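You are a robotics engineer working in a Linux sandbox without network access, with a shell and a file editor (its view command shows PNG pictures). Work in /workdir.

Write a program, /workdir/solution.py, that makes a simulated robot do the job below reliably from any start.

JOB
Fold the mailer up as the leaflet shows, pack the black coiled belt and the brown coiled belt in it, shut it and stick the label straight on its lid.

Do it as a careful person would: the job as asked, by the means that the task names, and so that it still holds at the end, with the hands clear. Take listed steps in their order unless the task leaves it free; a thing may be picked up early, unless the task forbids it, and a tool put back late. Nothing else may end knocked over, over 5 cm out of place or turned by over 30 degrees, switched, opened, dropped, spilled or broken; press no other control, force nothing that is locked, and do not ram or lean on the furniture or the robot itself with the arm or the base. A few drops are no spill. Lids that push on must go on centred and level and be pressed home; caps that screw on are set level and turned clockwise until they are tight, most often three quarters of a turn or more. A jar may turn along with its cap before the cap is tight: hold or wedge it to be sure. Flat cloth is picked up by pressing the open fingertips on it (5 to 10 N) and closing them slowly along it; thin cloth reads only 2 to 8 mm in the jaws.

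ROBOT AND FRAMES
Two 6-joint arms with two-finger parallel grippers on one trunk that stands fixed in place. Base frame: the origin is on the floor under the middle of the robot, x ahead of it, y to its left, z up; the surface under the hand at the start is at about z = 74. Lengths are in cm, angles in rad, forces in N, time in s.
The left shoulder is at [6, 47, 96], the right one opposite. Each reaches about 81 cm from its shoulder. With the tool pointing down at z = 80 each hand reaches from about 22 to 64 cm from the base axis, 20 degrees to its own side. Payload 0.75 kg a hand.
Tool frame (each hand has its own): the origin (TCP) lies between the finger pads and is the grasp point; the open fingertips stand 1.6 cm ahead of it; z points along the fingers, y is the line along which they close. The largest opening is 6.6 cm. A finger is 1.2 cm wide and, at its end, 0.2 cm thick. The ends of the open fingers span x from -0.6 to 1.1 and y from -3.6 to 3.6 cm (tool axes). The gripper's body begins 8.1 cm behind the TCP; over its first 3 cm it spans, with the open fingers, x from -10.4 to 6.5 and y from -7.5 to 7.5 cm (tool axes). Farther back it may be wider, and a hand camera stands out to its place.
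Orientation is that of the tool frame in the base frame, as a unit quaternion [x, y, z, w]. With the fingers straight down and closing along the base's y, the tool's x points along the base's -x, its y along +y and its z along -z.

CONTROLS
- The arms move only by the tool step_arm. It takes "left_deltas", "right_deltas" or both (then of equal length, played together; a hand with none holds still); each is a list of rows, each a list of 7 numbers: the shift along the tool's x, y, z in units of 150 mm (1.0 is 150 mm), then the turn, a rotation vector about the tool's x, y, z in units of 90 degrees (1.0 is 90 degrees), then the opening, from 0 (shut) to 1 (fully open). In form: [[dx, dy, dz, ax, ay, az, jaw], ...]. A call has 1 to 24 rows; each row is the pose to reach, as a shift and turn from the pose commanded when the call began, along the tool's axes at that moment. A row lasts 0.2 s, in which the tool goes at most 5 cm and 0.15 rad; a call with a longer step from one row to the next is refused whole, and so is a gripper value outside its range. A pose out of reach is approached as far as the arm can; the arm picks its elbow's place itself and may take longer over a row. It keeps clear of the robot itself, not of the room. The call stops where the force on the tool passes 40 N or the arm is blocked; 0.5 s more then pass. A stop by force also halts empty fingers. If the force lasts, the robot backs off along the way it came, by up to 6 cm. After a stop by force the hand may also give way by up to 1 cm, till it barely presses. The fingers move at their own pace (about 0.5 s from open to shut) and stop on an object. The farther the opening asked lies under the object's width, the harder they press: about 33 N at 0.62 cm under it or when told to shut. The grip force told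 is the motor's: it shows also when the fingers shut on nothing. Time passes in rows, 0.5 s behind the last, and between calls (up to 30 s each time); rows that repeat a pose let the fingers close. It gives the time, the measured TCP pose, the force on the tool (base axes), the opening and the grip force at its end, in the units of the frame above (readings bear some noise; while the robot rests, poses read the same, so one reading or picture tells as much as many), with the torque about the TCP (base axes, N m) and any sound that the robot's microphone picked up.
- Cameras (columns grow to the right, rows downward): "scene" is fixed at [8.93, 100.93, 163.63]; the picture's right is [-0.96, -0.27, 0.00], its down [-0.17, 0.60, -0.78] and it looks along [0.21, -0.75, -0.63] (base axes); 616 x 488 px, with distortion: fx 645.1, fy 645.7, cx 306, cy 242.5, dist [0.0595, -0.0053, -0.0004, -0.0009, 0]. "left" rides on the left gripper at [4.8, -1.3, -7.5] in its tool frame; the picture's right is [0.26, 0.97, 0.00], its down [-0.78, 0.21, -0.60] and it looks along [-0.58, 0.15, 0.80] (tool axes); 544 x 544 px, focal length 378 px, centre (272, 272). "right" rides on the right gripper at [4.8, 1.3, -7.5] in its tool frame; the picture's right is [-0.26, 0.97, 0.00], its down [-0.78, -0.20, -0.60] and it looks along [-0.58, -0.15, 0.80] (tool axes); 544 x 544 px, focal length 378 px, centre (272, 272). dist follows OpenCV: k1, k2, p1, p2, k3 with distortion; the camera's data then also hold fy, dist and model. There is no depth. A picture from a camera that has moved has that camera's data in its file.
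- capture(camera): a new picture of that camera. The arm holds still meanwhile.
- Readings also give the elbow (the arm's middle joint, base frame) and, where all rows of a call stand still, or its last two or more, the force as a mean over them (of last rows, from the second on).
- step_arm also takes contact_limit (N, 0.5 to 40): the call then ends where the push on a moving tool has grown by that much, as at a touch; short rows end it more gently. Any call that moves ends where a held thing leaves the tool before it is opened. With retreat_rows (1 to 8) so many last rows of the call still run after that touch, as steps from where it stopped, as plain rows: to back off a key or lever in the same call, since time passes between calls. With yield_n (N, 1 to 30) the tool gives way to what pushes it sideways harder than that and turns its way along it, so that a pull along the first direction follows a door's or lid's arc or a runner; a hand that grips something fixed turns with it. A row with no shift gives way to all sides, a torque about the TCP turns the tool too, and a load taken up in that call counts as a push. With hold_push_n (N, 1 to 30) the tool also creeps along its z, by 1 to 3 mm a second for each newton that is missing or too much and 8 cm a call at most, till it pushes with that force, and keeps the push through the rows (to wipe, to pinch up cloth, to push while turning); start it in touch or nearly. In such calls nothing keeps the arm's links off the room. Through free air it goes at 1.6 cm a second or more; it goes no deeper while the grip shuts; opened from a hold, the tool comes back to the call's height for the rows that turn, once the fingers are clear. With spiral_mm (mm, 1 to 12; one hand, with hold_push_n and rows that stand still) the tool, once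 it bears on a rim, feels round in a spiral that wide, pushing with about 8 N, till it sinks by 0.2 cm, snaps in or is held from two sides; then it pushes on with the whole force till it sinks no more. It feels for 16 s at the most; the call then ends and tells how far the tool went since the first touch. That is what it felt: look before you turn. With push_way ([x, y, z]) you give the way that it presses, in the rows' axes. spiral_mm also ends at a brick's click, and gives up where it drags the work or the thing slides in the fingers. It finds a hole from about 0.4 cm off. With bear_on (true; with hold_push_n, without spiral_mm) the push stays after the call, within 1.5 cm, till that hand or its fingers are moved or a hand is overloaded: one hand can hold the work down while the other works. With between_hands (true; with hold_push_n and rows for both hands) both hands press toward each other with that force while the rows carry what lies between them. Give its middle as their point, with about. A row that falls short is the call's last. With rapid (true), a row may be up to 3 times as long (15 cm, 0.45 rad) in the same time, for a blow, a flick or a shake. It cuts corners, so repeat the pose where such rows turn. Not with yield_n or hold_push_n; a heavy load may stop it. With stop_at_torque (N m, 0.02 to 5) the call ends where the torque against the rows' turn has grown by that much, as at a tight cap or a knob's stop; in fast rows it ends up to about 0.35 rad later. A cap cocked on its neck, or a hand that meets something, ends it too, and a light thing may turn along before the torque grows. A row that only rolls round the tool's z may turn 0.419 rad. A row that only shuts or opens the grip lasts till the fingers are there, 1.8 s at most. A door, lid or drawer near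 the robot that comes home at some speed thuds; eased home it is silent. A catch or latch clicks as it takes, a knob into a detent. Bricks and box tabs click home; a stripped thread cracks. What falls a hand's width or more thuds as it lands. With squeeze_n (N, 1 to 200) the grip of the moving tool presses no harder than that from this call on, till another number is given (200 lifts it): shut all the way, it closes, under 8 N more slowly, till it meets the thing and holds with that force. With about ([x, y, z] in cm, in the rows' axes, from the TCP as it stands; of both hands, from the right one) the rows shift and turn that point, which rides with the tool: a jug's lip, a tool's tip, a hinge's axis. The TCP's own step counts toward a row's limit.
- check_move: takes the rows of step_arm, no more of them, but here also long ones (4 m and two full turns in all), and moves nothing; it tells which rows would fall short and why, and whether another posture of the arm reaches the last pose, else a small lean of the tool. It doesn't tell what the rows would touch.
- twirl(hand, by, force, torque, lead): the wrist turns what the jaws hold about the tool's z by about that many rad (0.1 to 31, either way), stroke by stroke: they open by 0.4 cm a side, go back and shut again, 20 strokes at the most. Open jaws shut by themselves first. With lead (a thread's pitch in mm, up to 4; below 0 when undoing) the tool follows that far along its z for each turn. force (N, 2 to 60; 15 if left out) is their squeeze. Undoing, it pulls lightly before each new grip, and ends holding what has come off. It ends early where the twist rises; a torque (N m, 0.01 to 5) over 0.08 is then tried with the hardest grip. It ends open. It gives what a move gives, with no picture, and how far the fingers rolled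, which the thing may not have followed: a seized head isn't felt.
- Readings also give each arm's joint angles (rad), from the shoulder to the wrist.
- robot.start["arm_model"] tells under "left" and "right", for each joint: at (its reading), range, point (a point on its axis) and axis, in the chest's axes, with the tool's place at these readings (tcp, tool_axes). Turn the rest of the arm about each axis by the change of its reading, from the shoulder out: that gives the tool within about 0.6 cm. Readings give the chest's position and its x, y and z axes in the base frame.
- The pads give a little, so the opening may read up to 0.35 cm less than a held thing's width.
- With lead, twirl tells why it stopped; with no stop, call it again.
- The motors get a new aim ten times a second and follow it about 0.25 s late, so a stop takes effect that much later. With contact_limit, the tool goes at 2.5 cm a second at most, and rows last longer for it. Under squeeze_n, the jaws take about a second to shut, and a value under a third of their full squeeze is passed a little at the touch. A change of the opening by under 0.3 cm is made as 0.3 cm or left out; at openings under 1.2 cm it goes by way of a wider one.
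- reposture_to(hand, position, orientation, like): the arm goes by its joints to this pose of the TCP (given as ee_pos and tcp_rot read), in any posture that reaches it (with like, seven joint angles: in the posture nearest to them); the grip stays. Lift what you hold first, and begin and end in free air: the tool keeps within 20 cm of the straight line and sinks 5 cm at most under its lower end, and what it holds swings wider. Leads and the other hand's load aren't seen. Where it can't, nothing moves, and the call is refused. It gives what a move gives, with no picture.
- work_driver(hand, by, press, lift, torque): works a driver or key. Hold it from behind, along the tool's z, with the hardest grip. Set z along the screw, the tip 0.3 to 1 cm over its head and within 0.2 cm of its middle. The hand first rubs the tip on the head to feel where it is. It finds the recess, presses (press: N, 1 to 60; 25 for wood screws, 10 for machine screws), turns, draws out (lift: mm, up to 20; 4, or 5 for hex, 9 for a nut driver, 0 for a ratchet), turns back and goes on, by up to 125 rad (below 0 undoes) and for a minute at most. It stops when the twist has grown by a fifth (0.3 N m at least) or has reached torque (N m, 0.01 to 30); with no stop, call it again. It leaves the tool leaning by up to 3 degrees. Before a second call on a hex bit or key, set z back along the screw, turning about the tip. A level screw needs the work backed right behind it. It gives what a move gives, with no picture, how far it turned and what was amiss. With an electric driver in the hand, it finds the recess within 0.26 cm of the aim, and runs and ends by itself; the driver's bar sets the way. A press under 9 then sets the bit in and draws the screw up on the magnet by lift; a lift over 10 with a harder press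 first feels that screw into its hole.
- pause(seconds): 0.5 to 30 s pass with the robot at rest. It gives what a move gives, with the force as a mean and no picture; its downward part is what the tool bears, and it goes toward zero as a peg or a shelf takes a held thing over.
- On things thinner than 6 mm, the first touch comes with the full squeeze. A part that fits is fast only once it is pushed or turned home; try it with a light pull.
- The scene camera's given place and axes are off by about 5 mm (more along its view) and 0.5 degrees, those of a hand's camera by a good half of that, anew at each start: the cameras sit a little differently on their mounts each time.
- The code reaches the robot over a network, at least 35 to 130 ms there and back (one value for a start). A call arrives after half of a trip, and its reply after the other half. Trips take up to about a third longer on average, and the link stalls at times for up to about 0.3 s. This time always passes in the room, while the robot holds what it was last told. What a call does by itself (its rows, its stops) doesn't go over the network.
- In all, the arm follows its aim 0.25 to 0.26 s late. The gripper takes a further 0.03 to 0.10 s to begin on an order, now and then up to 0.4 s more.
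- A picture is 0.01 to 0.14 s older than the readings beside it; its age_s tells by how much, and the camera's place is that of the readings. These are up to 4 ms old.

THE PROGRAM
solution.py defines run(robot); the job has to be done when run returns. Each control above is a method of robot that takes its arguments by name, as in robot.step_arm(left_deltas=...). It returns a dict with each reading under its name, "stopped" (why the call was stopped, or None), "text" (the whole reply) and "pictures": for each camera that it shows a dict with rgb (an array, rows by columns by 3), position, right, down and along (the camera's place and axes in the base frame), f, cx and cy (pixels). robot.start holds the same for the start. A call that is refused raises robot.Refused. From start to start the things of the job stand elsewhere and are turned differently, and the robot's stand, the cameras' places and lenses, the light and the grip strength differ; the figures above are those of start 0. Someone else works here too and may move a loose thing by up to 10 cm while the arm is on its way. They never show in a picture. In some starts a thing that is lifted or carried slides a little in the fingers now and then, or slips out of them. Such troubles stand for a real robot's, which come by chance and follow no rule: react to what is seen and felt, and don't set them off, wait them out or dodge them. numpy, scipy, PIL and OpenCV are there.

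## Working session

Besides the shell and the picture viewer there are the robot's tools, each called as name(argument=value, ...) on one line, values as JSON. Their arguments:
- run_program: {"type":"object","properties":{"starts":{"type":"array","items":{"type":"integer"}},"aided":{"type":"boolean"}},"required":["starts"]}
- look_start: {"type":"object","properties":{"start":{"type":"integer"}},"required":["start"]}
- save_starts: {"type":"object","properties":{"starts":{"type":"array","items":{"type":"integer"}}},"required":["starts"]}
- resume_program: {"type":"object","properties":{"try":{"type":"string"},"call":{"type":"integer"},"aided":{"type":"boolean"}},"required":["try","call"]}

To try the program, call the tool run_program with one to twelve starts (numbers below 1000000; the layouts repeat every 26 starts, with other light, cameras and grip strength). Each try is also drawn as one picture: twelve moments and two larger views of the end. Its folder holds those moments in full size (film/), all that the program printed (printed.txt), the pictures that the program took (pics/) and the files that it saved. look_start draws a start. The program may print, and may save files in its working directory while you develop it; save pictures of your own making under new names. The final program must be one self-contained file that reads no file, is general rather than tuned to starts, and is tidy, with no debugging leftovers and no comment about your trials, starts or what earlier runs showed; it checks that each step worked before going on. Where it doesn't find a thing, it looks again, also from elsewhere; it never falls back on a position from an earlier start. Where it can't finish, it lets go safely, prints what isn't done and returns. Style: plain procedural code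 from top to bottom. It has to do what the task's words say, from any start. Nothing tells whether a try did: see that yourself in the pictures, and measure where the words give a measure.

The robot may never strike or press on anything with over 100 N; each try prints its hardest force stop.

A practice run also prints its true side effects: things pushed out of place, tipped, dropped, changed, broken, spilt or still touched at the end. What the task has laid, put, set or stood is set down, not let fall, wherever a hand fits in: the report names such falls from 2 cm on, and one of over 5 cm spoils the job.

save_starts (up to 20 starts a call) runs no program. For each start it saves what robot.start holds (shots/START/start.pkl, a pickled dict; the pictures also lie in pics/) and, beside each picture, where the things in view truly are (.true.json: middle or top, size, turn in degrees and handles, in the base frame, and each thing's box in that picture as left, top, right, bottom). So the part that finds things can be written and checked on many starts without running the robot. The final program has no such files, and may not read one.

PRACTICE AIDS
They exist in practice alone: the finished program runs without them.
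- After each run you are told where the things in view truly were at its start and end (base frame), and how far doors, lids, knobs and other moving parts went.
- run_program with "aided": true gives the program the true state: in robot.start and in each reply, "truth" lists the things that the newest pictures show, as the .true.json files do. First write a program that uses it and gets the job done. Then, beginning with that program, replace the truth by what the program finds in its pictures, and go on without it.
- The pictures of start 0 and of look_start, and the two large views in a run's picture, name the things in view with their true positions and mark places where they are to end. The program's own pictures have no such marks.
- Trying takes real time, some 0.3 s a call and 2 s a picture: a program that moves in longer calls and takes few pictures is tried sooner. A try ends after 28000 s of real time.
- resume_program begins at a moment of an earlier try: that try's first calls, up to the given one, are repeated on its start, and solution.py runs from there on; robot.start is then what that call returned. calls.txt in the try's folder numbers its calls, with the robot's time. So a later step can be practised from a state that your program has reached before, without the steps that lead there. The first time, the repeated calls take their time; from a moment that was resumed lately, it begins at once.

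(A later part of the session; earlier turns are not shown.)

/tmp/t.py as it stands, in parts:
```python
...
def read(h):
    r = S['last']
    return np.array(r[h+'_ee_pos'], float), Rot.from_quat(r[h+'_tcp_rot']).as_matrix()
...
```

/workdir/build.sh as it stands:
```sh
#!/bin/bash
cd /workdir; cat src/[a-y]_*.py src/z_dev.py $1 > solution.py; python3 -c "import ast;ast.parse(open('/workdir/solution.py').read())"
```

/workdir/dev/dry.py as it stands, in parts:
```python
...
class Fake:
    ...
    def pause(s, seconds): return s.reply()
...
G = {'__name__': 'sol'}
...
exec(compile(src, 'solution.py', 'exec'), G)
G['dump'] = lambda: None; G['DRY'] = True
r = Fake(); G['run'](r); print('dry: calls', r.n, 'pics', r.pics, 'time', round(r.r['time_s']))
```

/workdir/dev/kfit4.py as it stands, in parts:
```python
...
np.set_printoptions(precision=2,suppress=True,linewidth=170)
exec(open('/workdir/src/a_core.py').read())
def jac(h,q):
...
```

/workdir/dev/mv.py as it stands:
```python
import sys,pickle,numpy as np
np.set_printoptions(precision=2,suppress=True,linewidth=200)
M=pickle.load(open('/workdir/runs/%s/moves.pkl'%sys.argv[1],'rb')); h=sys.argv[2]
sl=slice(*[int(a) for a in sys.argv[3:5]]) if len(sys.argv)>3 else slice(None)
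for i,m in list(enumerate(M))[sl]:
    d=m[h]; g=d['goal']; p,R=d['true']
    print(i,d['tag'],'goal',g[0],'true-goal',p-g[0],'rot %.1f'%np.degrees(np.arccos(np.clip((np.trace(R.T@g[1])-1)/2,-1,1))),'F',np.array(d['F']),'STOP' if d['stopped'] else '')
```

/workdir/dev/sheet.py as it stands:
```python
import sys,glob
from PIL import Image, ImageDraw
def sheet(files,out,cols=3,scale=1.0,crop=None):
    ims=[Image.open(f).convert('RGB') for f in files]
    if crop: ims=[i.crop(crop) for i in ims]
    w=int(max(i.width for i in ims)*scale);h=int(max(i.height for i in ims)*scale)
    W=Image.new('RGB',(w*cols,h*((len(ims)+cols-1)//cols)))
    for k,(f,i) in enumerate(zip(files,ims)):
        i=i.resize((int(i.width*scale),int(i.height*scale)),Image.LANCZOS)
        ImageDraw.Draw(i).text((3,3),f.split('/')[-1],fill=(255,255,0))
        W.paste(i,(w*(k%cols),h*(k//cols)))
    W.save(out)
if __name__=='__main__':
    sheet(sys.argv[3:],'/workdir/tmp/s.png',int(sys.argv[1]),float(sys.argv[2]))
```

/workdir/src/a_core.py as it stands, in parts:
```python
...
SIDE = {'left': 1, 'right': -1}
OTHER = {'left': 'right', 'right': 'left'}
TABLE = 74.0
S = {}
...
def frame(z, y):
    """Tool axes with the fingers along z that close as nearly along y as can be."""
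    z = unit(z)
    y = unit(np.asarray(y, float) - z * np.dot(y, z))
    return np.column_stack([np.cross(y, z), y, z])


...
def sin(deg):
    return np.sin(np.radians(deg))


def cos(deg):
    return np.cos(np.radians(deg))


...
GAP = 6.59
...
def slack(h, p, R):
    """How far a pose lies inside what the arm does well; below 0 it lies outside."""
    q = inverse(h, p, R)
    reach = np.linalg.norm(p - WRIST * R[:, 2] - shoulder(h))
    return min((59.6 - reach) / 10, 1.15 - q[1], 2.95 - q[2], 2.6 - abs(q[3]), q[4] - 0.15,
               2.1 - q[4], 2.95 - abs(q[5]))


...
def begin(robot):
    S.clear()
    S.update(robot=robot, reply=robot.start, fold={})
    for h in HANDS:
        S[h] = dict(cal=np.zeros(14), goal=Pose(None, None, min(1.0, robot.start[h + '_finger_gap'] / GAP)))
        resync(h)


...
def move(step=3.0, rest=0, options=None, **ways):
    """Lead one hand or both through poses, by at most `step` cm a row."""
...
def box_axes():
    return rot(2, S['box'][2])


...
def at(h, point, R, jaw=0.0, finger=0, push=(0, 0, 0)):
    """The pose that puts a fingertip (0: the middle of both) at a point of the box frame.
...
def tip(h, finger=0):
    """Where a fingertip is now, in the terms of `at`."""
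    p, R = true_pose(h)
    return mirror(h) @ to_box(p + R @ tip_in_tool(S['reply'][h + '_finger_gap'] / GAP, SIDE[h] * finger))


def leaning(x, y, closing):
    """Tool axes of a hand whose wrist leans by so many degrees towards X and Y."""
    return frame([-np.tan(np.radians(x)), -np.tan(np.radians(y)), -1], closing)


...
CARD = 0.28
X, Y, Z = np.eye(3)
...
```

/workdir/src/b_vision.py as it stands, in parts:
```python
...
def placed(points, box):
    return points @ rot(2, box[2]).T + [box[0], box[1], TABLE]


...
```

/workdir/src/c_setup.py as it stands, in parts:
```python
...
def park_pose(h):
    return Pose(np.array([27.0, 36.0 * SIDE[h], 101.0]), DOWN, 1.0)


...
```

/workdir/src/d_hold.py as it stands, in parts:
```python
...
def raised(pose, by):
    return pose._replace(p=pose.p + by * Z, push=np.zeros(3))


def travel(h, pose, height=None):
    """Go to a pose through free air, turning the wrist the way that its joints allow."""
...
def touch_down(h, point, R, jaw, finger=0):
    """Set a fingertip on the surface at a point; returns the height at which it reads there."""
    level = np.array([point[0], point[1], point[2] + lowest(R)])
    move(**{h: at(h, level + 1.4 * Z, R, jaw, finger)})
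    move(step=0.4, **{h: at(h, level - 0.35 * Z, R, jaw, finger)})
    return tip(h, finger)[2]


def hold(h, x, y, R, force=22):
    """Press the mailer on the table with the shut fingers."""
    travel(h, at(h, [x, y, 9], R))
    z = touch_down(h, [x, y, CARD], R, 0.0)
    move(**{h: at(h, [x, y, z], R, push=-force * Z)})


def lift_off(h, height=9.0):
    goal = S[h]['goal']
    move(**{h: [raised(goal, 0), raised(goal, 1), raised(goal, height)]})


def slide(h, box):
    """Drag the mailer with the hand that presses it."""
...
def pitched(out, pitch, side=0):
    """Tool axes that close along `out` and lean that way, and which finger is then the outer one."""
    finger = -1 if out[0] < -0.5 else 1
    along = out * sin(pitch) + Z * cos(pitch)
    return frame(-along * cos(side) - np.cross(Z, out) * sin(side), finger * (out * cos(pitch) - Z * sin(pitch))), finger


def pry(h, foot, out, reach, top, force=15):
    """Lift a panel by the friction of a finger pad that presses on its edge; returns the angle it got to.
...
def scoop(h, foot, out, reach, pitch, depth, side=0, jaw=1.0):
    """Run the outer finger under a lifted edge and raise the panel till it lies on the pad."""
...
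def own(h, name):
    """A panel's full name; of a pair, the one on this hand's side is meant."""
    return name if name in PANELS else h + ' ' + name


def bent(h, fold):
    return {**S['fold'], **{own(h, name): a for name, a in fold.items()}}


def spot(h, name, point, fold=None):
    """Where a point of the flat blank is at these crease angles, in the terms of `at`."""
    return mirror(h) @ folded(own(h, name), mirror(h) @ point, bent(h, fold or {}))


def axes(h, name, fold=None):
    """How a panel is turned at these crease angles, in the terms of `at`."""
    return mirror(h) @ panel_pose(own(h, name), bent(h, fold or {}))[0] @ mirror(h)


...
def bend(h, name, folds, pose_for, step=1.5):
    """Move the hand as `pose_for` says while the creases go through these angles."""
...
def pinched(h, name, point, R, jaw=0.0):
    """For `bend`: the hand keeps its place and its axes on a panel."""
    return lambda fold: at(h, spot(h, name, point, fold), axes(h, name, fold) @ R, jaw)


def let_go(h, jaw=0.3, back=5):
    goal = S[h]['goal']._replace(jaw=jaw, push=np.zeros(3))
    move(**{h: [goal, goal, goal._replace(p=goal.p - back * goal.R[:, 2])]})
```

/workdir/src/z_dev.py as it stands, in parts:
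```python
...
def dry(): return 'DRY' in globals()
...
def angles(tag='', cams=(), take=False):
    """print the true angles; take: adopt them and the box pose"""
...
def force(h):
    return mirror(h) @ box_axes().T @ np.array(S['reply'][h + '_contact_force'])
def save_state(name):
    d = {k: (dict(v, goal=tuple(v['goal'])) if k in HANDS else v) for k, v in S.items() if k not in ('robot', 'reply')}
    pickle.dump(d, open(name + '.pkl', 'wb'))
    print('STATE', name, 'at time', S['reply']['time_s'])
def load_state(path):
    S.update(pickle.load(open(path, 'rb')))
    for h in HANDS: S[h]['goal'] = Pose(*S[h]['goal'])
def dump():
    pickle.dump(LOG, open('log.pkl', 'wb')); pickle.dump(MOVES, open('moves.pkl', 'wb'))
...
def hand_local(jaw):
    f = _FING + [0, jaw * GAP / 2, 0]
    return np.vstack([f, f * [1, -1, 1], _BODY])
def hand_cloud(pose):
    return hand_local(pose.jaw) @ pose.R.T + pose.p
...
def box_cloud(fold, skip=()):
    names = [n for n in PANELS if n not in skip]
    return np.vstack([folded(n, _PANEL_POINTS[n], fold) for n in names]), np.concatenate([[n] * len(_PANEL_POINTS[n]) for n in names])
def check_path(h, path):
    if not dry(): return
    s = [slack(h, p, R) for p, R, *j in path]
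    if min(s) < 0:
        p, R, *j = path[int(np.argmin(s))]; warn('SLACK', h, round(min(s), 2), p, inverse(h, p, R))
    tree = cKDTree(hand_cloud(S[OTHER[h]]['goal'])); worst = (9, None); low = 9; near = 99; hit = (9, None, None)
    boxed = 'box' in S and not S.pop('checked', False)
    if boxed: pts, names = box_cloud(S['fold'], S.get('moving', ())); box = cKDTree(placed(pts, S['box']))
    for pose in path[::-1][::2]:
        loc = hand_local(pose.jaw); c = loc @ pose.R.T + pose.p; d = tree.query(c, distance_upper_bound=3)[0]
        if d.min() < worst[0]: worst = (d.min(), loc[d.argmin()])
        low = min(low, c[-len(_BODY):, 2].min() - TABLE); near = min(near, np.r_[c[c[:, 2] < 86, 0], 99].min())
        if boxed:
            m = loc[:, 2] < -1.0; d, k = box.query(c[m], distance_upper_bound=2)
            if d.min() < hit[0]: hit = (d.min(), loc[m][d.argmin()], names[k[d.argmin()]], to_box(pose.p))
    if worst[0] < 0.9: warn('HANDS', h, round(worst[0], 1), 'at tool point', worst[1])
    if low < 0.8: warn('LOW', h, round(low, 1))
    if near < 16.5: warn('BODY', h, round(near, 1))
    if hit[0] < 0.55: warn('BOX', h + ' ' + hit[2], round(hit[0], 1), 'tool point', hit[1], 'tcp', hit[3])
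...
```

resume_program(try="040_start20", call=61, aided=true)

```text
start 20: the program ran to its end; ended at 772 s after 69 calls; force stops 0; side effects: none; picture: runs/041_start20/film.png
truly, at the start (base frame, cm): mailer middle [33.8, 1.6, 74.1], turned -84.0 degrees; coiled belt middle [61.7, 25.5, 74.9], turned -159.0 degrees; mailer inside top [34.2, 1.7, 74.3], turned -84.0 degrees; coiled belt middle [31.9, 36.9, 74.9], turned 130.0 degrees; label middle [37.5, -29.2, 81.5], turned -101.0 degrees; mailer left inner wall middle [32.0, 19.8, 74.1], turned to -0.0 degrees (shut 90.0, open 0.0); mailer left wall top middle [32.3, 16.6, 74.1], turned to -0.0 degrees (shut 90.0, open 0.0); mailer left back ear middle [40.7, 13.1, 74.1], turned to 0.0 degrees (shut 90.0, open 0.0); mailer left outer wall middle [32.6, 13.4, 74.1], turned to -0.0 degrees (shut 90.0, open 0.0); coiled belt middle [48.4, 30.8, 74.9], turned -130.0 degrees; mailer left lid wing middle [48.8, 13.0, 74.1], turned to 0.0 degrees (shut 90.0, open 0.0); mailer right front ear middle [26.9, -9.9, 74.1], turned to -0.0 degrees (shut 90.0, open 0.0); mailer left front ear middle [24.8, 11.5, 74.1], turned to -0.0 degrees (shut 90.0, open 0.0); mailer right outer wall middle [35.0, -10.1, 74.1], turned to -0.0 degrees (shut 90.0, open 0.0); mailer right wall top middle [35.3, -13.4, 74.1], turned to -0.0 degrees (shut 90.0, open 0.0); mailer front wall middle [25.8, 0.8, 74.1], turned to 0.0 degrees (shut 90.0, open 0.0)
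truly, at the end (base frame, cm): mailer middle [38.3, 1.4, 74.1], turned -104.0 degrees; coiled belt middle [61.7, 25.5, 74.9], turned -159.0 degrees; mailer inside top [38.7, 1.3, 74.3], turned -104.0 degrees; coiled belt middle [31.9, 36.9, 74.9], turned 130.0 degrees; label middle [37.5, -29.2, 81.5], turned -101.0 degrees; mailer left back ear middle [46.7, 10.2, 76.9], turned to 23.0 degrees (shut 90.0, open 0.0); mailer left lid wing middle [51.8, 8.2, 83.0], turned to 0.0 degrees (shut 90.0, open 0.0); mailer left inner wall middle [42.6, 19.2, 74.3], turned to 0.7 degrees (shut 90.0, open 0.0); mailer left wall top middle [41.9, 16.1, 74.2], turned to 0.9 degrees (shut 90.0, open 0.0); mailer left outer wall middle [41.1, 12.9, 74.2], turned to 0.5 degrees (shut 90.0, open 0.0); mailer right wall top middle [34.7, -13.3, 74.2], turned to -0.0 degrees (shut 90.0, open 0.0); coiled belt middle [48.4, 30.8, 74.9], turned -130.0 degrees; mailer right inner wall middle [34.0, -16.4, 74.2], turned to 0.0 degrees (shut 90.0, open 0.0); mailer right outer wall middle [35.5, -10.1, 74.2], turned to 0.2 degrees (shut 90.0, open 0.0); mailer right lid wing middle [47.1, -10.9, 83.0], turned to 0.0 degrees (shut 90.0, open 0.0); mailer back wall middle [45.0, -0.2, 76.6], turned to 54.5 degrees (shut 90.0, open 0.0)
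truly, parts that move: mailer left inner wall turns from 90 (shut) to 0 (open) degrees: -0 at the start, -0 to 0.7 on the way, 0.7 at the end; mailer left wall top turns from 90 (shut) to 0 (open) degrees: -0 at the start, -0 to 1 on the way, 0.9 at the end; mailer left back ear turns from 90 (shut) to 0 (open) degrees: 0 at the start, 0 to 54.4 on the way, 23 at the end; mailer left outer wall turns from 90 (shut) to 0 (open) degrees: -0 at the start, -2.8 to 3.4 on the way, 0.5 at the end; mailer left lid wing turns from 90 (shut) to 0 (open) degrees: 0 at the start, 0 to 0.1 on the way, 0 at the end; mailer right front ear turns from 90 (shut) to 0 (open) degrees: -0 at the start, -0 to 0.8 on the way, 0.8 at the end; mailer left front ear turns from 90 (shut) to 0 (open) degrees: -0 at the start, -0 to 0.2 on the way, 0.2 at the end; mailer right outer wall turns from 90 (shut) to 0 (open) degrees: -0 at the start, -0 to 0.8 on the way, 0.2 at the end
top t=99 (-0.6 -0.1 0.1 y-2 t0) back=103 lbe=8
 opened t=134 (-0.7 -0.1 0.1 y-3 t0) back=56 lbe=21
 eased t=136 (-0.7 -0.1 0.1 y-3 t0) back=56 lbe=21
top t=142 (-0.9 0.2 0.2 y-6 t0) back=102 lbe=11
 opened t=177 (-1.3 0.1 0.1 y-5 t0) back=55 lbe=20
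 eased t=179 (-1.3 0.1 0.1 y-5 t0) back=55 lbe=20
top t=185 (-1.3 0.6 0.2 y-9 t0) back=103 lbe=15 lo=-1
 opened t=250 (-1.7 0.6 0.1 y-8 t0) back=56 lbe=21
 eased t=252 (-1.7 0.6 0.1 y-8 t0) back=56 lbe=21
top t=259 (-2.0 0.8 0.3 y-13 t1) back=102 lid=-1 lbe=19 lo=-2
 opened t=386 (-2.1 0.8 0.1 y-11 t0) back=56 lbe=22
 eased t=388 (-2.1 0.8 0.1 y-11 t0) back=56 lbe=22
top t=394 (-2.5 1.2 0.4 y-17 t1) back=102 lbe=22 lo=-3
 opened t=643 (-2.5 1.1 0.1 y-14 t0) back=54 lbe=23
 eased t=645 (-2.5 1.1 0.1 y-14 t0) back=54 lbe=23
 later t=679 (-2.5 1.1 0.1 y-14 t0) back=54 lbe=23
 later t=710 (-2.5 1.1 0.1 y-14 t0) back=54 lbe=23
 later t=741 (-2.5 1.1 0.1 y-14 t0) back=54 lbe=23
 later t=772 (-2.5 1.1 0.1 y-14 t0) back=54 lbe=23
```

```bash
cd /workdir && cat > dev/e9.py <<'EOF'
def run(robot):
    begin(robot)
    load_state('/workdir/runs/019_start20/s0.pkl'); S['fold']={}; h='left'
    S['tag']='hold'; lift_off('right',5)
    hold('right',3.5,-1,leaning(10,45,X),force=30)
    S['tag']='pry'
    pry(h,[-5.15,2.2],-X,5.85,40,force=15); angles('pried',('left',))
    S['tag']='scoop'; S['moving']=('front',)
    R,finger=pitched(-X,20)
    travel(h,at(h,[-11.9,2.2,5],R,1.0,finger)); level=touch_down(h,[-11.9,2.2,0],R,1.0,finger)
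    move(step=0.4,left=at(h,[-10.8,2.2,level],R,1.0,finger,-3*Z)); S['moving']=()
    S['fold']['front']=8
    f=lambda fold: at(h,spot(h,'front',[-5.15-np.interp(fold['front'],[8,30,60],[5.6,5.0,4.5]),2.2,-0.1],fold),R,1.0,finger)
    S['tag']='raise'
    bend(h,'front',[{'front':30},{'front':60},{'front':95}],f,step=0.8); angles('95',('left',)); print(force(h))
    g=S[h]['goal']; move(left=[at(h,[-9.5,2.2,2],R,1.0,finger)]); angles('rest',('left',))
    move(left=[at(h,[-9.5,2.2,9],R,1.0,finger)]); S['fold']['front']=40
    S['tag']='shut'; R=leaning(-15,10,Y)
    travel(h,at(h,[-11.5,2.2,9],R)); move(left=at(h,[-11.5,2.2,2.5],R))
    save_state('s0')
    f=lambda fold: at(h,spot(h,'front',[-9.7,2.2,-0.4],fold),R)
    for top,wait in ((120,0),(120,10),(140,10),(160,10),(178,10)):
        S['tag']='over%d'%top
        bend(h,'front',[{'front':75},{'front':top}],f,step=0.8); angles('top',('left',)); print(force(h),tip(h)-spot(h,'front',[-9.7,2.2,-0.4]))
        if wait: S['reply']=robot.pause(seconds=wait)
        bend(h,'front',[{'front':90},{'front':42}],f); angles(' rest',('left',))
    dump()
EOF
./build.sh dev/e9.py && python3 dev/dry.py runs/019_start20/s0.pkl
```

```text
  !! HANDS pry left 0.4 at tool point [-7.64  2.2  -9.5 ]
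  !! HANDS raise left 0.7 at tool point [-1.73  7.6  -7.4 ]
  !! BOX over120 right front 0.2 tool point [ 2.6  7.6 -7.4] tcp [3.7  0.06 1.67] {'front': 112}
  !! BOX over140 right front 0.5 tool point [ 2.6  7.6 -7.4] tcp [3.7  0.06 1.67] {'front': 108}
  !! BOX over160 right front 0.5 tool point [ 2.6   6.76 -7.4 ] tcp [3.7  0.06 1.67] {'front': 118}
  !! HANDS over160 left 0.6 at tool point [-11.   -2.2  -9.5]
  !! BOX over178 right front 0.3 tool point [ 2.6  7.6 -7.4] tcp [3.7  0.06 1.67] {'front': 109}
  !! HANDS over178 left 0.6 at tool point [-11.   -2.2  -9.5]
dry: calls 33 pics 0 time 79
```

```bash
cd /workdir && python3 - <<'EOF'
s=open('dev/e9.py').read()
s=s.replace("hold('right',3.5,-1,leaning(10,45,X),force=30)","hold('right',3.5,-1,leaning(15,42,Y),force=30)")
s=s.replace("    S['tag']='shut';","    S['tag']='rehold'; lift_off('right',5); hold('right',3.5,5,leaning(10,25,Y))\n    S['tag']='shut';")
open('dev/e9.py','w').write(s)
EOF
./build.sh dev/e9.py && python3 dev/dry.py runs/019_start20/s0.pkl
```

```text
  !! SLACK hold right -0.01 [44.56  3.02 75.35] [0.71 1.16 0.85 0.85 1.02 0.32]
  !! HANDS pry left 0.8 at tool point [-2.6   7.6  -8.37]
  !! SLACK rehold right -0.01 [44.56  3.02 75.37] [0.71 1.16 0.85 0.85 1.02 0.32]
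dry: calls 38 pics 0 time 84
```

resume_program(try="019_start20", call=47, aided=true)

```text
start 20: the program ran to its end; ended at 210 s after 55 calls; force stops 0; side effects: pk box is still touched; picture: runs/042_start20/film.png
truly, at the start (base frame, cm): mailer middle [33.8, 1.6, 74.1], turned -84.0 degrees; coiled belt middle [61.7, 25.5, 74.9], turned -159.0 degrees; mailer inside top [34.2, 1.7, 74.3], turned -84.0 degrees; coiled belt middle [31.9, 36.9, 74.9], turned 130.0 degrees; label middle [37.5, -29.2, 81.5], turned -101.0 degrees; mailer left inner wall middle [32.0, 19.8, 74.1], turned to -0.0 degrees (shut 90.0, open 0.0); mailer left wall top middle [32.3, 16.6, 74.1], turned to -0.0 degrees (shut 90.0, open 0.0); mailer left back ear middle [40.7, 13.1, 74.1], turned to 0.0 degrees (shut 90.0, open 0.0); mailer left outer wall middle [32.6, 13.4, 74.1], turned to -0.0 degrees (shut 90.0, open 0.0); coiled belt middle [48.4, 30.8, 74.9], turned -130.0 degrees; mailer left lid wing middle [48.8, 13.0, 74.1], turned to 0.0 degrees (shut 90.0, open 0.0); mailer right front ear middle [26.9, -9.9, 74.1], turned to -0.0 degrees (shut 90.0, open 0.0); mailer left front ear middle [24.8, 11.5, 74.1], turned to -0.0 degrees (shut 90.0, open 0.0); mailer right outer wall middle [35.0, -10.1, 74.1], turned to -0.0 degrees (shut 90.0, open 0.0); mailer right wall top middle [35.3, -13.4, 74.1], turned to -0.0 degrees (shut 90.0, open 0.0); mailer front wall middle [25.8, 0.8, 74.1], turned to 0.0 degrees (shut 90.0, open 0.0)
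truly, at the end (base frame, cm): mailer middle [40.5, 2.6, 74.1], turned -86.0 degrees; coiled belt middle [61.7, 25.5, 74.9], turned -159.0 degrees; mailer inside top [40.9, 2.6, 74.3], turned -86.0 degrees; coiled belt middle [31.9, 36.9, 74.9], turned 130.0 degrees; label middle [37.5, -29.2, 81.5], turned -101.0 degrees; mailer front wall middle [35.7, 2.2, 77.1], turned to 95.7 degrees (shut 90.0, open 0.0); mailer right back ear middle [49.3, -7.6, 74.2], turned to 0.1 degrees (shut 90.0, open 0.0); mailer back wall middle [48.6, 3.2, 74.2], turned to 0.1 degrees (shut 90.0, open 0.0); mailer right outer wall middle [41.4, -9.2, 74.2], turned to 0.9 degrees (shut 90.0, open 0.0); mailer left front ear middle [33.4, 12.2, 77.1], turned to -42.6 degrees (shut 90.0, open 0.0); mailer right wall top middle [41.7, -12.5, 74.2], turned to -0.0 degrees (shut 90.0, open 0.0); mailer right front ear middle [34.9, -8.1, 77.1], turned to -42.6 degrees (shut 90.0, open 0.0); mailer right lid wing middle [57.3, -6.0, 74.2], turned to 0.1 degrees (shut 90.0, open 0.0); mailer right inner wall middle [41.9, -15.7, 74.3], turned to -0.0 degrees (shut 90.0, open 0.0); mailer left outer wall middle [39.6, 14.3, 74.2], turned to 0.4 degrees (shut 90.0, open 0.0); mailer lid middle [56.5, 3.8, 74.2], turned to -0.1 degrees (shut 90.0, open 0.0)
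truly, parts that move: mailer left inner wall turns from 90 (shut) to 0 (open) degrees: -0 at the start, -0 to -0 on the way, -0 at the end; mailer left wall top turns from 90 (shut) to 0 (open) degrees: -0 at the start, -0 to -0 on the way, -0 at the end; mailer left back ear turns from 90 (shut) to 0 (open) degrees: 0 at the start, 0 to 0.1 on the way, 0.1 at the end; mailer left outer wall turns from 90 (shut) to 0 (open) degrees: -0 at the start, -0 to 0.4 on the way, 0.4 at the end; mailer left lid wing turns from 90 (shut) to 0 (open) degrees: 0 at the start, 0 to 0 on the way, 0 at the end; mailer right front ear turns from 90 (shut) to 0 (open) degrees: -0 at the start, -75.2 to -0 on the way, -42.6 at the end; mailer left front ear turns from 90 (shut) to 0 (open) degrees: -0 at the start, -75.2 to -0 on the way, -42.6 at the end; mailer right outer wall turns from 90 (shut) to 0 (open) degrees: -0 at the start, -0 to 0.9 on the way, 0.9 at the end
   pry in -0.09 angle 33.1 r 0.08
pried t=104 (-0.0 -0.1 0.1 y0 t0) front=11
95 t=114 (-0.0 -0.1 0.1 y0 t0) front=77
[-7.96  8.35  1.8 ]
rest t=116 (-0.0 -0.1 0.1 y0 t0) front=37
STATE s0 at time 131.0
top t=135 (0.1 -0.4 0.1 y1 t0) front=106
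[-7.22  6.    1.7 ] [-1.14 -0.54  0.03]
 rest t=138 (0.1 -0.4 0.1 y1 t0) front=57
top t=141 (0.1 -0.4 0.1 y1 t0) front=106
[-6.45  5.44  1.7 ] [-1.07 -0.64  0.13]
 rest t=155 (0.1 -0.4 0.1 y1 t0) front=63
top t=159 (0.1 -0.4 0.1 y1 t0) front=128
[-4.93  4.24  3.5 ] [-0.82 -0.59  0.33]
 rest t=173 (0.1 -0.5 0.1 y1 t0) front=77
top t=178 (0.1 -0.5 0.1 y1 t0) front=143 lfe=-16 rfe=-16
[-10.44  10.22  12.2 ] [-0.89 -0.58  0.79]
 rest t=191 (0.1 -0.5 0.1 y1 t0) front=87 lfe=-13 rfe=-13
top t=196 (0.3 -0.5 0.1 y0 t0) front=154 lfe=-51 rfe=-51
[-11.62  13.61  22.1 ] [-0.6  -0.72  1.54]
 rest t=210 (0.3 -0.5 0.1 y0 t0) front=96 lfe=-43 rfe=-43
```

```bash
cd /workdir && python3 - <<'EOF'
s=open('src/d_hold.py').read()
s=s.replace('''    """Press the mailer on the table with the shut fingers."""
    travel(h, at(h, [x, y, 9], R))
''','''    """Press the mailer on the table with the shut fingers."""
    travel(h, at(h, [x, y, 9], R))
    held(h, x, y, R)
''').replace('''    goal = S[h]['goal']
    move(**{h: [raised(goal, 0)''','''    goal = S[h]['goal']
    unheld(h)
    move(**{h: [raised(goal, 0)''')
s=s.replace('''def leaning''','''def leaning''')
s=s.replace('''    move(**{h: [goal, goal, goal._replace(p=goal.p - back * goal.R[:, 2])]})
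''','''    move(**{h: [goal, goal, goal._replace(p=goal.p - back * goal.R[:, 2])]})


def wait(seconds):
    S['reply'] = S['robot'].pause(seconds=seconds)
''')
open('src/d_hold.py','w').write(s)
s=open('src/a_core.py').read()
s=s.replace('''def leaning(x, y, closing):
    """Tool axes of a hand whose wrist leans by so many degrees towards X and Y."""
    return frame([-np.tan(np.radians(x)), -np.tan(np.radians(y)), -1], closing)''','''def leaning(x, y, closing=90):
    """Tool axes of a hand whose wrist leans by so many degrees towards X and Y; it closes at an angle to X."""
    return frame([-np.tan(np.radians(x)), -np.tan(np.radians(y)), -1], [cos(closing), sin(closing), 0])''')
open('src/a_core.py','w').write(s)
s=open('src/z_dev.py').read()
s=s.replace("""    s = [slack(h, p, R) for p, R, *j in path]
""","""    if OTHER[h] in HELD: HELD[OTHER[h]]['hand'] += [hand_cloud(p) for p in path[::-1][::2]]; HELD[OTHER[h]]['box'].append(placed(box_cloud(S['fold'])[0], S['box']))
    s = [slack(h, p, R) for p, R, *j in path]
""").replace("""    if not dry(): return
    for g, ps, sk""","""    if not dry(): return
    if OTHER[h] in HELD: HELD[OTHER[h]]['box'].append(placed(box_cloud(fold)[0], S['box']))
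    for g, ps, sk""")
s+='''HELD = {}
def held(h, x, y, R):
    if dry(): HELD[h] = dict(x=x, y=y, R=R, tag=S.get('tag'), hand=[], box=[placed(box_cloud(S['fold'])[0], S['box'])], region=S.pop('region', None))
def _thin(c, d=0.35):
    c = np.vstack(c); return c[np.unique(np.round(c / d).astype(np.int64) @ np.array([1, 4001, 16008001]), return_index=True)[1]]
def unheld(h):
    d = HELD.pop(h, None)
    if not d or not d['hand'] or d['tag'] not in OPT: return
    hand = cKDTree(_thin(d['hand'])); box = _thin(d['box']); box = cKDTree(box[box[:, 2] > TABLE + 0.5] if (box[:, 2] > TABLE + 0.5).any() else box - 50)
    loc = hand_local(0.0)[::2]; body = loc[:, 2] < -7
    def score(x, y, R, floor=-9):
        p = at(h, [x, y, 0.4], R); sl = min(slack(h, p.p, p.R), slack(h, p.p + 8 * Z, p.R)); c = loc @ p.R.T + p.p
        low = c[body, 2].min() - TABLE; near = np.r_[c[c[:, 2] < 86, 0], 99].min()
        if min(sl * 10, low, near - 15.5) <= floor: return -9, None
        a = hand.query(c, distance_upper_bound=4)[0].min(); b = box.query(c, distance_upper_bound=4)[0].min()
        return min(sl * 10, low, near - 15.5, a, b), 'slack %.2f low %.1f x %.0f hand %.1f box %.1f' % (sl, low, near, a, b)
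    print('  !! OPT', d['tag'], 'now', score(d['x'], d['y'], d['R'])[1])
    xs, ys = d['region'] or ([d['x']], [d['y']]); out = []; best = 0.3
    for x in xs:
        for y in ys:
            for lx in range(-40, 31, 10):
                for ly in range(-10, 56, 8):
                    for c in range(-180, 180, 20):
                        v, t = score(x, y, leaning(lx, ly, c), best * 0.7)
                        if t: out.append((min(v, 3) - 0.004 * np.hypot(lx, ly), x, y, lx, ly, c, t)); best = max(best, min(v, 3))
    for i, o in enumerate(sorted(out, reverse=True)[:5]): print('  !! OPT', d['tag'], i, '%.1f' % o[0], '%g, %g, leaning(%d, %d, %d)' % o[1:6], o[6])
OPT = ()
'''
open('src/z_dev.py','w').write(s)
s=open('dev/dry.py').read()
s=s.replace("G['DRY'] = True","G['DRY'] = True; G['OPT'] = os.environ.get('OPT', '').split(',')").replace("r = Fake(); G['run'](r);","r = Fake(); G['run'](r); [G['unheld'](h) for h in G['HANDS']];")
open('dev/dry.py','w').write(s)
EOF
cat > src/e_fold.py <<'EOF'
# ---------------------------------------------------------------- folding

def raise_back_wall(h):
    S['tag'] = 'back pry'
    hold(OTHER[h], 7.6, 3, leaning(-5, 35), force=28)
    pry(h, [7.6, 8.48], Y, 4.57, 45, force=12)
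    S['moving'] = (own(h, 'back ear'),)
    scoop(h, [7.4, 8.48], Y, 4.57, 35, 3.0, side=-35)
    S['fold'][own(h, 'back ear')] = 55
    grip = pinched(h, 'back ear', [7.4, 10.05, CARD / 2], frame([-sin(35), -cos(35), 0], -Z))
    move(step=1.2, rest=1, **{h: grip({})})
    lift_off(OTHER[h], 6)
    travel(OTHER[h], park_pose(OTHER[h]))
    S['tag'] = 'back raise'
    bend(h, 'back ear', [{'back': 45, 'back ear': 30}, {'back': 75, 'back ear': 10}], grip)
    old, way = S['box'], []
    for u in np.linspace(0, 1, 5)[1:]:
        S['box'] = old + u * (np.array([41, 0, 0]) - old)
        way.append(grip({}))
    move(step=1, **{h: way})
    bend(h, 'back ear', [{'back': 106, 'back ear': 5}], grip)
    wait(10)
    bend(h, 'back ear', [{'back': 62, 'back ear': 20}], grip)
    let_go(h)
    S['moving'] = ()


def raise_front_wall(h, top):
    S['tag'] = 'front'; S['region'] = ([1, 2.5, 4], [-2, 0, 2])
    hold(OTHER[h], 2.5, -1, leaning(-10, 42, 0), force=30)
    pry(h, [-5.15, 2.2], -X, 5.85, 40, force=15)
    R, finger = pitched(-X, 20)
    travel(h, at(h, [-11.9, 2.2, 5], R, 0.5, finger))
    level = touch_down(h, [-11.9, 2.2, 0], R, 0.5, finger)
    move(step=0.4, **{h: at(h, [-10.8, 2.2, level], R, 0.5, finger, -3 * Z)})
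    S['fold']['front'] = 8

    def pushing(fold, force=1):
        a = fold['front']
        point = spot(h, 'front', [-5.15 - np.interp(a, [8, 30, 60], [5.6, 5.0, 4.5]), 2.2, -0.1], fold)
        return at(h, point, R, 0.5, finger, force * a / 25 * axes(h, 'front', fold)[:, 2])
    bend(h, 'front', [{'front': 30}, {'front': 60}, {'front': top}], pushing, step=0.8)
    angles('front top', (h,))
    wait(10)
    bend(h, 'front', [{'front': 90}, {'front': 55}], lambda fold: pushing(fold, 0))
    S['fold']['front'] = 78
    lift_off(h, 8)


def fold_ear(h, wall):
    name, R = wall + ' ear', leaning(0, 42)
    x = 8.0 if wall == 'back' else -8.0

    def pushing(fold):
        return at(h, spot(h, name, [x, 11.8, -0.7], fold), R)
    rest = S['fold'].get(own(h, name), 0)
    start = pushing({name: rest - 15})
    outside = start._replace(p=start.p - 5 * start.R[:, 2])
    travel(h, outside, 9)
    move(**{h: start})
    S['fold'][own(h, name)] = rest - 15
    bend(h, name, [{name: 60}, {name: 125}], pushing, step=1)
    angles('ear top', (h,))
    wait(8)
    bend(h, name, [{name: 55}], pushing)
    S['fold'][own(h, name)] = 70
    let_go(h, 0.0)


def roll_side_wall(h):
    x = -2.4
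    pry(h, [x, 15.4], Y, 5.4, 45, force=12)
    S['moving'] = (own(h, 'inner'),)
    scoop(h, [x, 15.4], Y, 5.4, 45, 2.0, jaw=0.6)
    S['fold'][own(h, 'inner')] = 45
    angles('scooped', (h,))

    def lifting(fold):
        lean = np.interp(fold['outer'], [0, 90], [45, 20])
        return at(h, spot(h, 'inner', [x, 18.8, -0.1], fold), leaning(0, lean), 0.6, 1)
    bend(h, 'inner', [{'outer': 40, 'top': 10, 'inner': 25}, {'outer': 88, 'top': 25, 'inner': 25}], lifting)
    angles('lifted', (h,))
    wait(5)
    bend(h, 'inner', [{'outer': 35, 'top': 8, 'inner': 20}], lifting)
    let_go(h, 0.6, 4)
    angles('eased', (h,))
    S['fold'].update({own(h, 'outer'): 45})
    S['moving'] = ()

    def rolling(fold):
        a = sum(fold.values())
        point = spot(h, 'inner', [x, 19.2, -0.1], fold)
        jaw = 1.0 if a < 195 else (9.2 - point[1]) / GAP
        return at(h, point, leaning(0, np.interp(a, [60, 180], [15, 0])), jaw, -1)
    S['fold'] = bent(h, {'outer': 35})
    start = rolling({'outer': 35, 'top': 8, 'inner': 20})
    S['fold'] = bent(h, {'outer': 45})
    travel(h, start._replace(p=start.p + 2.5 * SIDE[h] * box_axes()[:, 1]))
    for fold in ({'outer': 88, 'top': 25, 'inner': 25}, {'outer': 90, 'top': 45, 'inner': 45},
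                 {'outer': 90, 'top': 60, 'inner': 60}, {'outer': 90, 'top': 80, 'inner': 80}):
        bend(h, 'inner', [fold], rolling, step=1)
        angles('rolling %d' % sum(fold.values()), (h,))
    move(rest=3, **{h: at(h, [x, 8.48, 2.2], leaning(0, 0))})
    S['fold'] = bent(h, {'top': 90, 'inner': 90})
    angles('squeezed', (h, 'scene')); print(S['reply'][h + '_finger_gap'])
    let_go(h, 0.4, 7)


EOF
cat > dev/e7.py <<'EOF'
def run(robot):
    begin(robot)
    load_state('/workdir/runs/011_start20/cal.pkl'); S['fold']={}
    raise_back_wall('left'); S['fold']['back']=56; angles('back',('scene','left'),take=True); save_state('s1')
    raise_front_wall('left',130); angles('front',('scene','left'),take=True); lift_off('right'); save_state('s2')
    S['tag']='ears'; S['region']=([-2,0,2],[0,3,6])
    hold('right',0,3,leaning(0,35,0))
    fold_ear('left','front'); fold_ear('left','back'); angles('ears',('scene','left'),take=True); lift_off('right'); save_state('s3')
    S['tag']='side'; S['region']=([-2.4,-1],[1,3,5])
    hold('right',-2.4,3,leaning(0,35,0),force=28)
    roll_side_wall('left'); angles('side',('scene','left'),take=True); save_state('s4')
    dump()
EOF
./build.sh dev/e7.py && time OPT=front,ears,side python3 dev/dry.py runs/011_start20/cal.pkl
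```

```text
  !! BOX front right lid 0.3 tool point [ 2.6 -7.6 -7.4] tcp [2.29 0.14 1.7 ]
  !! HANDS front left 0.2 at tool point [-1.73  7.6  -7.4 ]
  !! BOX front right front 0.1 tool point [ 2.6   5.91 -8.37] tcp [2.29 0.14 1.64] {'lbe': 20, 'back': 56, 'front': 95}
  !! BOX front right right front ear 0.2 tool point [ 6.5  3.  -9.5] tcp [2.29 0.14 1.64] {'lbe': 20, 'back': 56, 'front': 130}
  !! OPT front now slack 0.28 low 3.0 x 34 hand 0.1 box 0.1
  !! OPT front 0 0.2 2.5, 2, leaning(10, 46, 100) slack 0.22 low 0.8 x 38 hand 0.8 box 0.4
  !! OPT front 1 0.2 1, 2, leaning(20, 38, 100) slack 0.16 low 2.3 x 38 hand 0.5 box 0.4
  !! OPT front 2 0.1 2.5, 2, leaning(20, 46, 100) slack 0.14 low 0.8 x 39 hand 2.0 box 0.3
  !! OPT front 3 0.1 4, 2, leaning(0, 22, 140) slack 0.22 low 6.2 x 38 hand 0.2 box 0.3
  !! OPT front 4 0.1 4, 2, leaning(0, 22, 0) slack 0.22 low 6.9 x 37 hand 0.2 box 0.2
  !! HANDS ears right 0.6 at tool point [-10.16   2.2   -9.5 ]
  !! OPT ears now slack 0.36 low 4.6 x 33 hand 3.3 box 1.3
  !! OPT ears 0 2.9 0, 6, leaning(0, 14, 140) slack 0.36 low 7.5 x 34 hand inf box 3.1
  !! OPT ears 1 2.9 2, 6, leaning(-10, 22, -80) slack 0.32 low 5.4 x 29 hand 3.8 box 3.1
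  !! OPT ears 2 2.8 0, 6, leaning(0, 22, -80) slack 0.40 low 5.8 x 30 hand inf box 2.9
  !! OPT ears 3 2.7 0, 6, leaning(0, 6, 40) slack 0.29 low 8.7 x 34 hand 2.7 box 2.9
  !! OPT ears 4 2.7 0, 6, leaning(0, 14, -100) slack 0.27 low 7.2 x 29 hand 3.0 box 3.2
  !! BOX side right right front ear 0.5 tool point [ 6.5  3.  -7. ] tcp [-2.4  -3.69  1.73]
  !! BOX side left left front ear 0.3 tool point [-0.43 -5.08 -2.96] tcp [-2.09 15.04  1.91]
  !! HANDS side left 0.4 at tool point [ 2.6 -7.6 -7.4]
  !! OPT side now slack 0.37 low 4.6 x 31 hand 0.1 box 1.2
  !! OPT side 0 2.5 -1, 5, leaning(10, 30, 120) slack 0.34 low 4.5 x 35 hand 3.8 box 2.6
  !! OPT side 1 2.4 -1, 5, leaning(0, 22, -180) slack 0.39 low 6.5 x 32 hand 2.8 box 2.5
  !! OPT side 2 2.3 -2.4, 5, leaning(10, 22, -180) slack 0.35 low 6.2 x 33 hand 2.8 box 2.4
  !! OPT side 3 2.2 -2.4, 5, leaning(10, 22, 160) slack 0.34 low 6.0 x 32 hand 2.5 box 2.3
  !! OPT side 4 2.2 -1, 5, leaning(0, 22, 160) slack 0.39 low 6.5 x 32 hand 2.5 box 2.3
dry: calls 89 pics 0 time 174
real	0m56.998s
user	0m56.787s
sys	0m0.176s
```

```bash
cd /workdir && python3 - <<'EOF'
s=open('src/e_fold.py').read()
a=s.index('def raise_front_wall'); b=s.index('def fold_ear')
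t=s[a:b].replace('2.2','y').replace("([1, 2.5, 4], [-2, 0, 2])","([2, 3.5], [4, 6])\n    y = -3.5").replace("hold(OTHER[h], 2.5, -1, leaning(-10, 42, 0)","hold(OTHER[h], 3.5, 6, leaning(10, 42, 90)")
open('src/e_fold.py','w').write(s[:a]+t+s[b:])
s=open('dev/e7.py').read()
s=s.replace("hold('right',0,3,leaning(0,35,0))","hold('right',0,5,leaning(0,22,140))").replace("hold('right',-2.4,3,leaning(0,35,0),force=28)","hold('right',-1.5,5,leaning(8,28,125),force=28)").replace("lift_off('right'); save_state('s2')","travel('left',park_pose('left')); lift_off('right'); save_state('s2')")
open('dev/e7.py','w').write(s)
EOF
./build.sh dev/e7.py && time OPT=front python3 dev/dry.py runs/011_start20/cal.pkl
```

```text
  !! BOX front right right wing 0.2 tool point [-6.8  2.2 -9.5] tcp [ 4.02 -7.09  3.11]
  !! SLACK front left -0.03 [38.27 -3.81 75.39] [-1.03  1.18  0.61  0.08  1.3   0.52]
  !! HANDS front left 0.2 at tool point [ -2.6    6.76 -10.3 ]
  !! OPT front now slack 0.26 low 1.6 x 39 hand 0.2 box 0.2
  !! OPT front 0 0.6 2, 6, leaning(0, 54, 0) slack 0.31 low 1.0 x 35 hand 1.0 box 0.8
  !! OPT front 1 0.6 2, 6, leaning(20, 46, 100) slack 0.22 low 0.8 x 38 hand 0.9 box 0.8
  !! OPT front 2 0.4 2, 6, leaning(20, 38, 100) slack 0.21 low 2.3 x 39 hand 0.6 box 0.9
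  !! OPT front 3 0.3 3.5, 6, leaning(0, 54, 0) slack 0.29 low 1.0 x 37 hand 1.1 box 0.6
  !! OPT front 4 0.3 3.5, 6, leaning(0, 46, 120) slack 0.31 low 1.1 x 38 hand 0.5 box 0.8
  !! BOX side left left front ear 0.3 tool point [-0.43 -5.08 -2.96] tcp [-2.09 15.04  1.91]
dry: calls 90 pics 0 time 177
real	0m18.001s
user	0m18.044s
sys	0m0.136s
```

```bash
cd /workdir && grep -n " 13[01]\.[0-9] s" runs/042_start20/calls.txt; cat > dev/e7.py <<'EOF'
def run(robot):
    begin(robot)
    load_state('/workdir/runs/042_start20/s0.pkl'); h='left'; R=leaning(-15,10)
    f=lambda fold,k=1: at(h,spot(h,'front',[-9.7,2.2,-0.4],fold),R,0,0,k*fold['front']/25*axes(h,'front',fold)[:,2])
    S['tag']='front'
    bend(h,'front',[{'front':75},{'front':130}],f,step=0.8); angles('top',('left',)); wait(10)
    bend(h,'front',[{'front':90},{'front':55}],lambda fo:f(fo,0)); S['fold']['front']=78; lift_off(h); travel(h,park_pose(h)); 
    slide('right',np.array([34,1,0.05])); lift_off('right'); angles('front',('scene','right'),take=True); save_state('s1')
    raise_back_wall('left'); S['fold']['back']=56; angles('back',('scene','left'),take=True); save_state('s2')
    S['tag']='ears'
    hold('right',0,5,leaning(0,22,140))
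    fold_ear('left','front'); fold_ear('left','back'); angles('ears',('scene','left'),take=True); lift_off('right'); save_state('s3')
    S['tag']='side'
    hold('right',-1.5,5,leaning(8,28,125),force=28)
    roll_side_wall('left'); angles('side',('scene','left'),take=True); save_state('s4')
    dump()
EOF
./build.sh dev/e7.py && python3 dev/dry.py runs/042_start20/s0.pkl
```

```text
78:78 131.0 s step_arm
  !! BOX side left left front ear 0.3 tool point [-0.43 -5.08 -2.96] tcp [-2.09 15.04  1.91]
dry: calls 73 pics 0 time 146
```

resume_program(try="042_start20", call=78, aided=true)

```text
start 20: the program ran to its end; ended at 329 s after 98 calls; force stops 0; side effects: pk box is still touched; pk box left inner is still touched; picture: runs/043_start20/film.png
truly, at the start (base frame, cm): mailer middle [33.8, 1.6, 74.1], turned -84.0 degrees; coiled belt middle [61.7, 25.5, 74.9], turned -159.0 degrees; mailer inside top [34.2, 1.7, 74.3], turned -84.0 degrees; coiled belt middle [31.9, 36.9, 74.9], turned 130.0 degrees; label middle [37.5, -29.2, 81.5], turned -101.0 degrees; mailer left inner wall middle [32.0, 19.8, 74.1], turned to -0.0 degrees (shut 90.0, open 0.0); mailer left wall top middle [32.3, 16.6, 74.1], turned to -0.0 degrees (shut 90.0, open 0.0); mailer left back ear middle [40.7, 13.1, 74.1], turned to 0.0 degrees (shut 90.0, open 0.0); mailer left outer wall middle [32.6, 13.4, 74.1], turned to -0.0 degrees (shut 90.0, open 0.0); coiled belt middle [48.4, 30.8, 74.9], turned -130.0 degrees; mailer left lid wing middle [48.8, 13.0, 74.1], turned to 0.0 degrees (shut 90.0, open 0.0); mailer right front ear middle [26.9, -9.9, 74.1], turned to -0.0 degrees (shut 90.0, open 0.0); mailer left front ear middle [24.8, 11.5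, 74.1], turned to -0.0 degrees (shut 90.0, open 0.0); mailer right outer wall middle [35.0, -10.1, 74.1], turned to -0.0 degrees (shut 90.0, open 0.0); mailer right wall top middle [35.3, -13.4, 74.1], turned to -0.0 degrees (shut 90.0, open 0.0); mailer front wall middle [25.8, 0.8, 74.1], turned to 0.0 degrees (shut 90.0, open 0.0)
truly, at the end (base frame, cm): mailer middle [41.1, 0.1, 74.1], turned -89.0 degrees; coiled belt middle [61.7, 25.5, 74.9], turned -159.0 degrees; mailer inside top [41.5, 0.1, 74.3], turned -89.0 degrees; coiled belt middle [31.9, 36.9, 74.9], turned 130.0 degrees; label middle [37.5, -29.2, 81.5], turned -101.0 degrees; mailer left inner wall middle [40.9, 9.4, 81.4], turned to 65.4 degrees (shut 90.0, open 0.0); mailer right outer wall middle [41.4, -11.7, 74.2], turned to 0.1 degrees (shut 90.0, open 0.0); mailer left wall top middle [40.8, 11.9, 79.6], turned to 24.6 degrees (shut 90.0, open 0.0); mailer right front ear middle [35.1, -10.8, 76.8], turned to 0.0 degrees (shut 90.0, open 0.0); mailer left front ear middle [36.7, 9.1, 77.6], turned to 75.2 degrees (shut 90.0, open 0.0); mailer front wall middle [34.9, -0.1, 76.9], turned to 68.2 degrees (shut 90.0, open 0.0); mailer left outer wall middle [40.9, 10.4, 76.7], turned to 59.9 degrees (shut 90.0, open 0.0); mailer right back ear middle [48.2, -10.5, 76.4], turned to 0.2 degrees (shut 90.0, open 0.0); mailer right wall top middle [41.4, -15.0, 74.2], turned to -0.0 degrees (shut 90.0, open 0.0); mailer left back ear middle [46.1, 9.5, 77.7], turned to 68.5 degrees (shut 90.0, open 0.0); mailer back wall middle [48.1, 0.2, 76.5], turned to 52.5 degrees (shut 90.0, open 0.0)
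truly, parts that move: mailer left inner wall turns from 90 (shut) to 0 (open) degrees: -0 at the start, -0.2 to 110.9 on the way, 65.4 at the end; mailer left wall top turns from 90 (shut) to 0 (open) degrees: -0 at the start, -0 to 41.9 on the way, 24.6 at the end; mailer left back ear turns from 90 (shut) to 0 (open) degrees: 0 at the start, 0 to 115.7 on the way, 68.5 at the end; mailer left outer wall turns from 90 (shut) to 0 (open) degrees: -0 at the start, -0 to 95.5 on the way, 59.9 at the end; mailer left lid wing turns from 90 (shut) to 0 (open) degrees: 0 at the start, 0 to 0 on the way, 0 at the end; mailer right front ear turns from 90 (shut) to 0 (open) degrees: -0 at the start, -0 to -0 on the way, 0 at the end; mailer left front ear turns from 90 (shut) to 0 (open) degrees: -0 at the start, -0 to 113.2 on the way, 75.2 at the end; mailer right outer wall turns from 90 (shut) to 0 (open) degrees: -0 at the start, -0 to 0.1 on the way, 0.1 at the end
top t=135 (0.2 -0.5 0.1 y1 t0) front=130
front t=159 (0.7 0.3 0.2 y-1 t0) front=77
STATE s1 at time 159.3
   pry in 0.06 angle 46.1 r 0.04
back t=220 (0.2 -0.2 0.1 y2 t0) front=77 back=56 lbe=18
STATE s2 at time 219.7
ear top t=235 (0.1 0.2 0.1 y0 t0) front=72 back=56 lfe=112 lbe=18
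ear top t=253 (0.1 0.2 0.1 y0 t0) front=72 back=51 lfe=66 lbe=114
ears t=265 (0.1 0.1 0.1 y0 t0) front=72 back=51 lbe=68
STATE s3 at time 268.0
   pry in 0.24 angle 46.6 r -0.39
scooped t=297 (-0.0 -0.1 0.1 y0 t0) front=72 back=51 lfe=66 lbe=67 lo=8 lt=6 li=20
lifted t=302 (-0.0 -0.1 0.1 y0 t0) front=68 back=51 lfe=95 lbe=93 lo=92 lt=11 li=26
eased t=312 (-0.0 -0.1 0.1 y0 t0) front=68 back=51 lfe=70 lo=50 lt=2 li=14
rolling 138 t=318 (-0.0 -0.1 0.1 y0 t0) front=68 back=51 lfe=99 lbe=95 lo=94 lt=10 li=26
rolling 180 t=320 (-0.0 -0.1 0.1 y0 t0) front=68 back=51 lfe=105 lbe=101 lo=96 lt=42 li=37
rolling 210 t=322 (-0.0 -0.1 0.1 y0 t0) front=68 back=52 lfe=101 lbe=98 lo=94 lt=37 li=75
rolling 250 t=324 (-0.0 -0.1 0.1 y0 t0) front=68 back=52 lfe=92 lbe=92 lo=91 lt=22 li=105
squeezed t=326 (-0.0 -0.1 0.1 y0 t0) front=68 back=52 lfe=89 lbe=89 lo=89 lt=20 li=111
2.89
  ** side t=329 stopped in row 5 (left hand) : the held thing left the tool; the commanded pose is now the measured one
side t=329 (-0.0 -0.1 0.1 y0 t0) front=68 back=52 lfe=75 lbe=68 lo=60 lt=25 li=65
STATE s4 at time 328.7
```

```bash
cd /workdir && python3 dev/sheet.py 3 0.85 $(ls runs/043_start20/pics/*.png | tail -7 | head -5) runs/043_start20/film/11*.png; python3 dev/mv.py 043_start20 left -8 200
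```

```text
65 side goal [38.69 17.41 86.66] true-goal [ 0.07  0.07 -0.08] rot 0.2 F [ 4.  -2.7 -3. ] 
66 side goal [38.54 22.05 82.03] true-goal [-0.06 -0.14  0.16] rot 0.4 F [ 0.2 -1.2  2.3] 
67 side goal [38.95  9.39 84.73] true-goal [0.26 0.25 0.05] rot 0.1 F [-5.   7.   0.1] 
68 side goal [39.    7.7  82.41] true-goal [0.26 0.   0.24] rot 0.5 F [-4.4  6.4  2.3] 
69 side goal [39.03  6.87 80.34] true-goal [ 0.34 -0.03  0.61] rot 0.7 F [ 1.2 -1.3  8.2] 
70 side goal [39.    7.78 78.33] true-goal [ 0.44 -0.67  2.03] rot 1.8 F [-1.7  1.  24. ] 
71 side goal [38.98  8.34 77.85] true-goal [ 0.44 -0.92  2.52] rot 2.8 F [-0.3 -0.9 17.5] 
72 side goal [38.98  8.34 84.85] true-goal [ 0.22  0.05 -0.28] rot 0.2 F [ 1.9 -1.8  0.3] STOP
```

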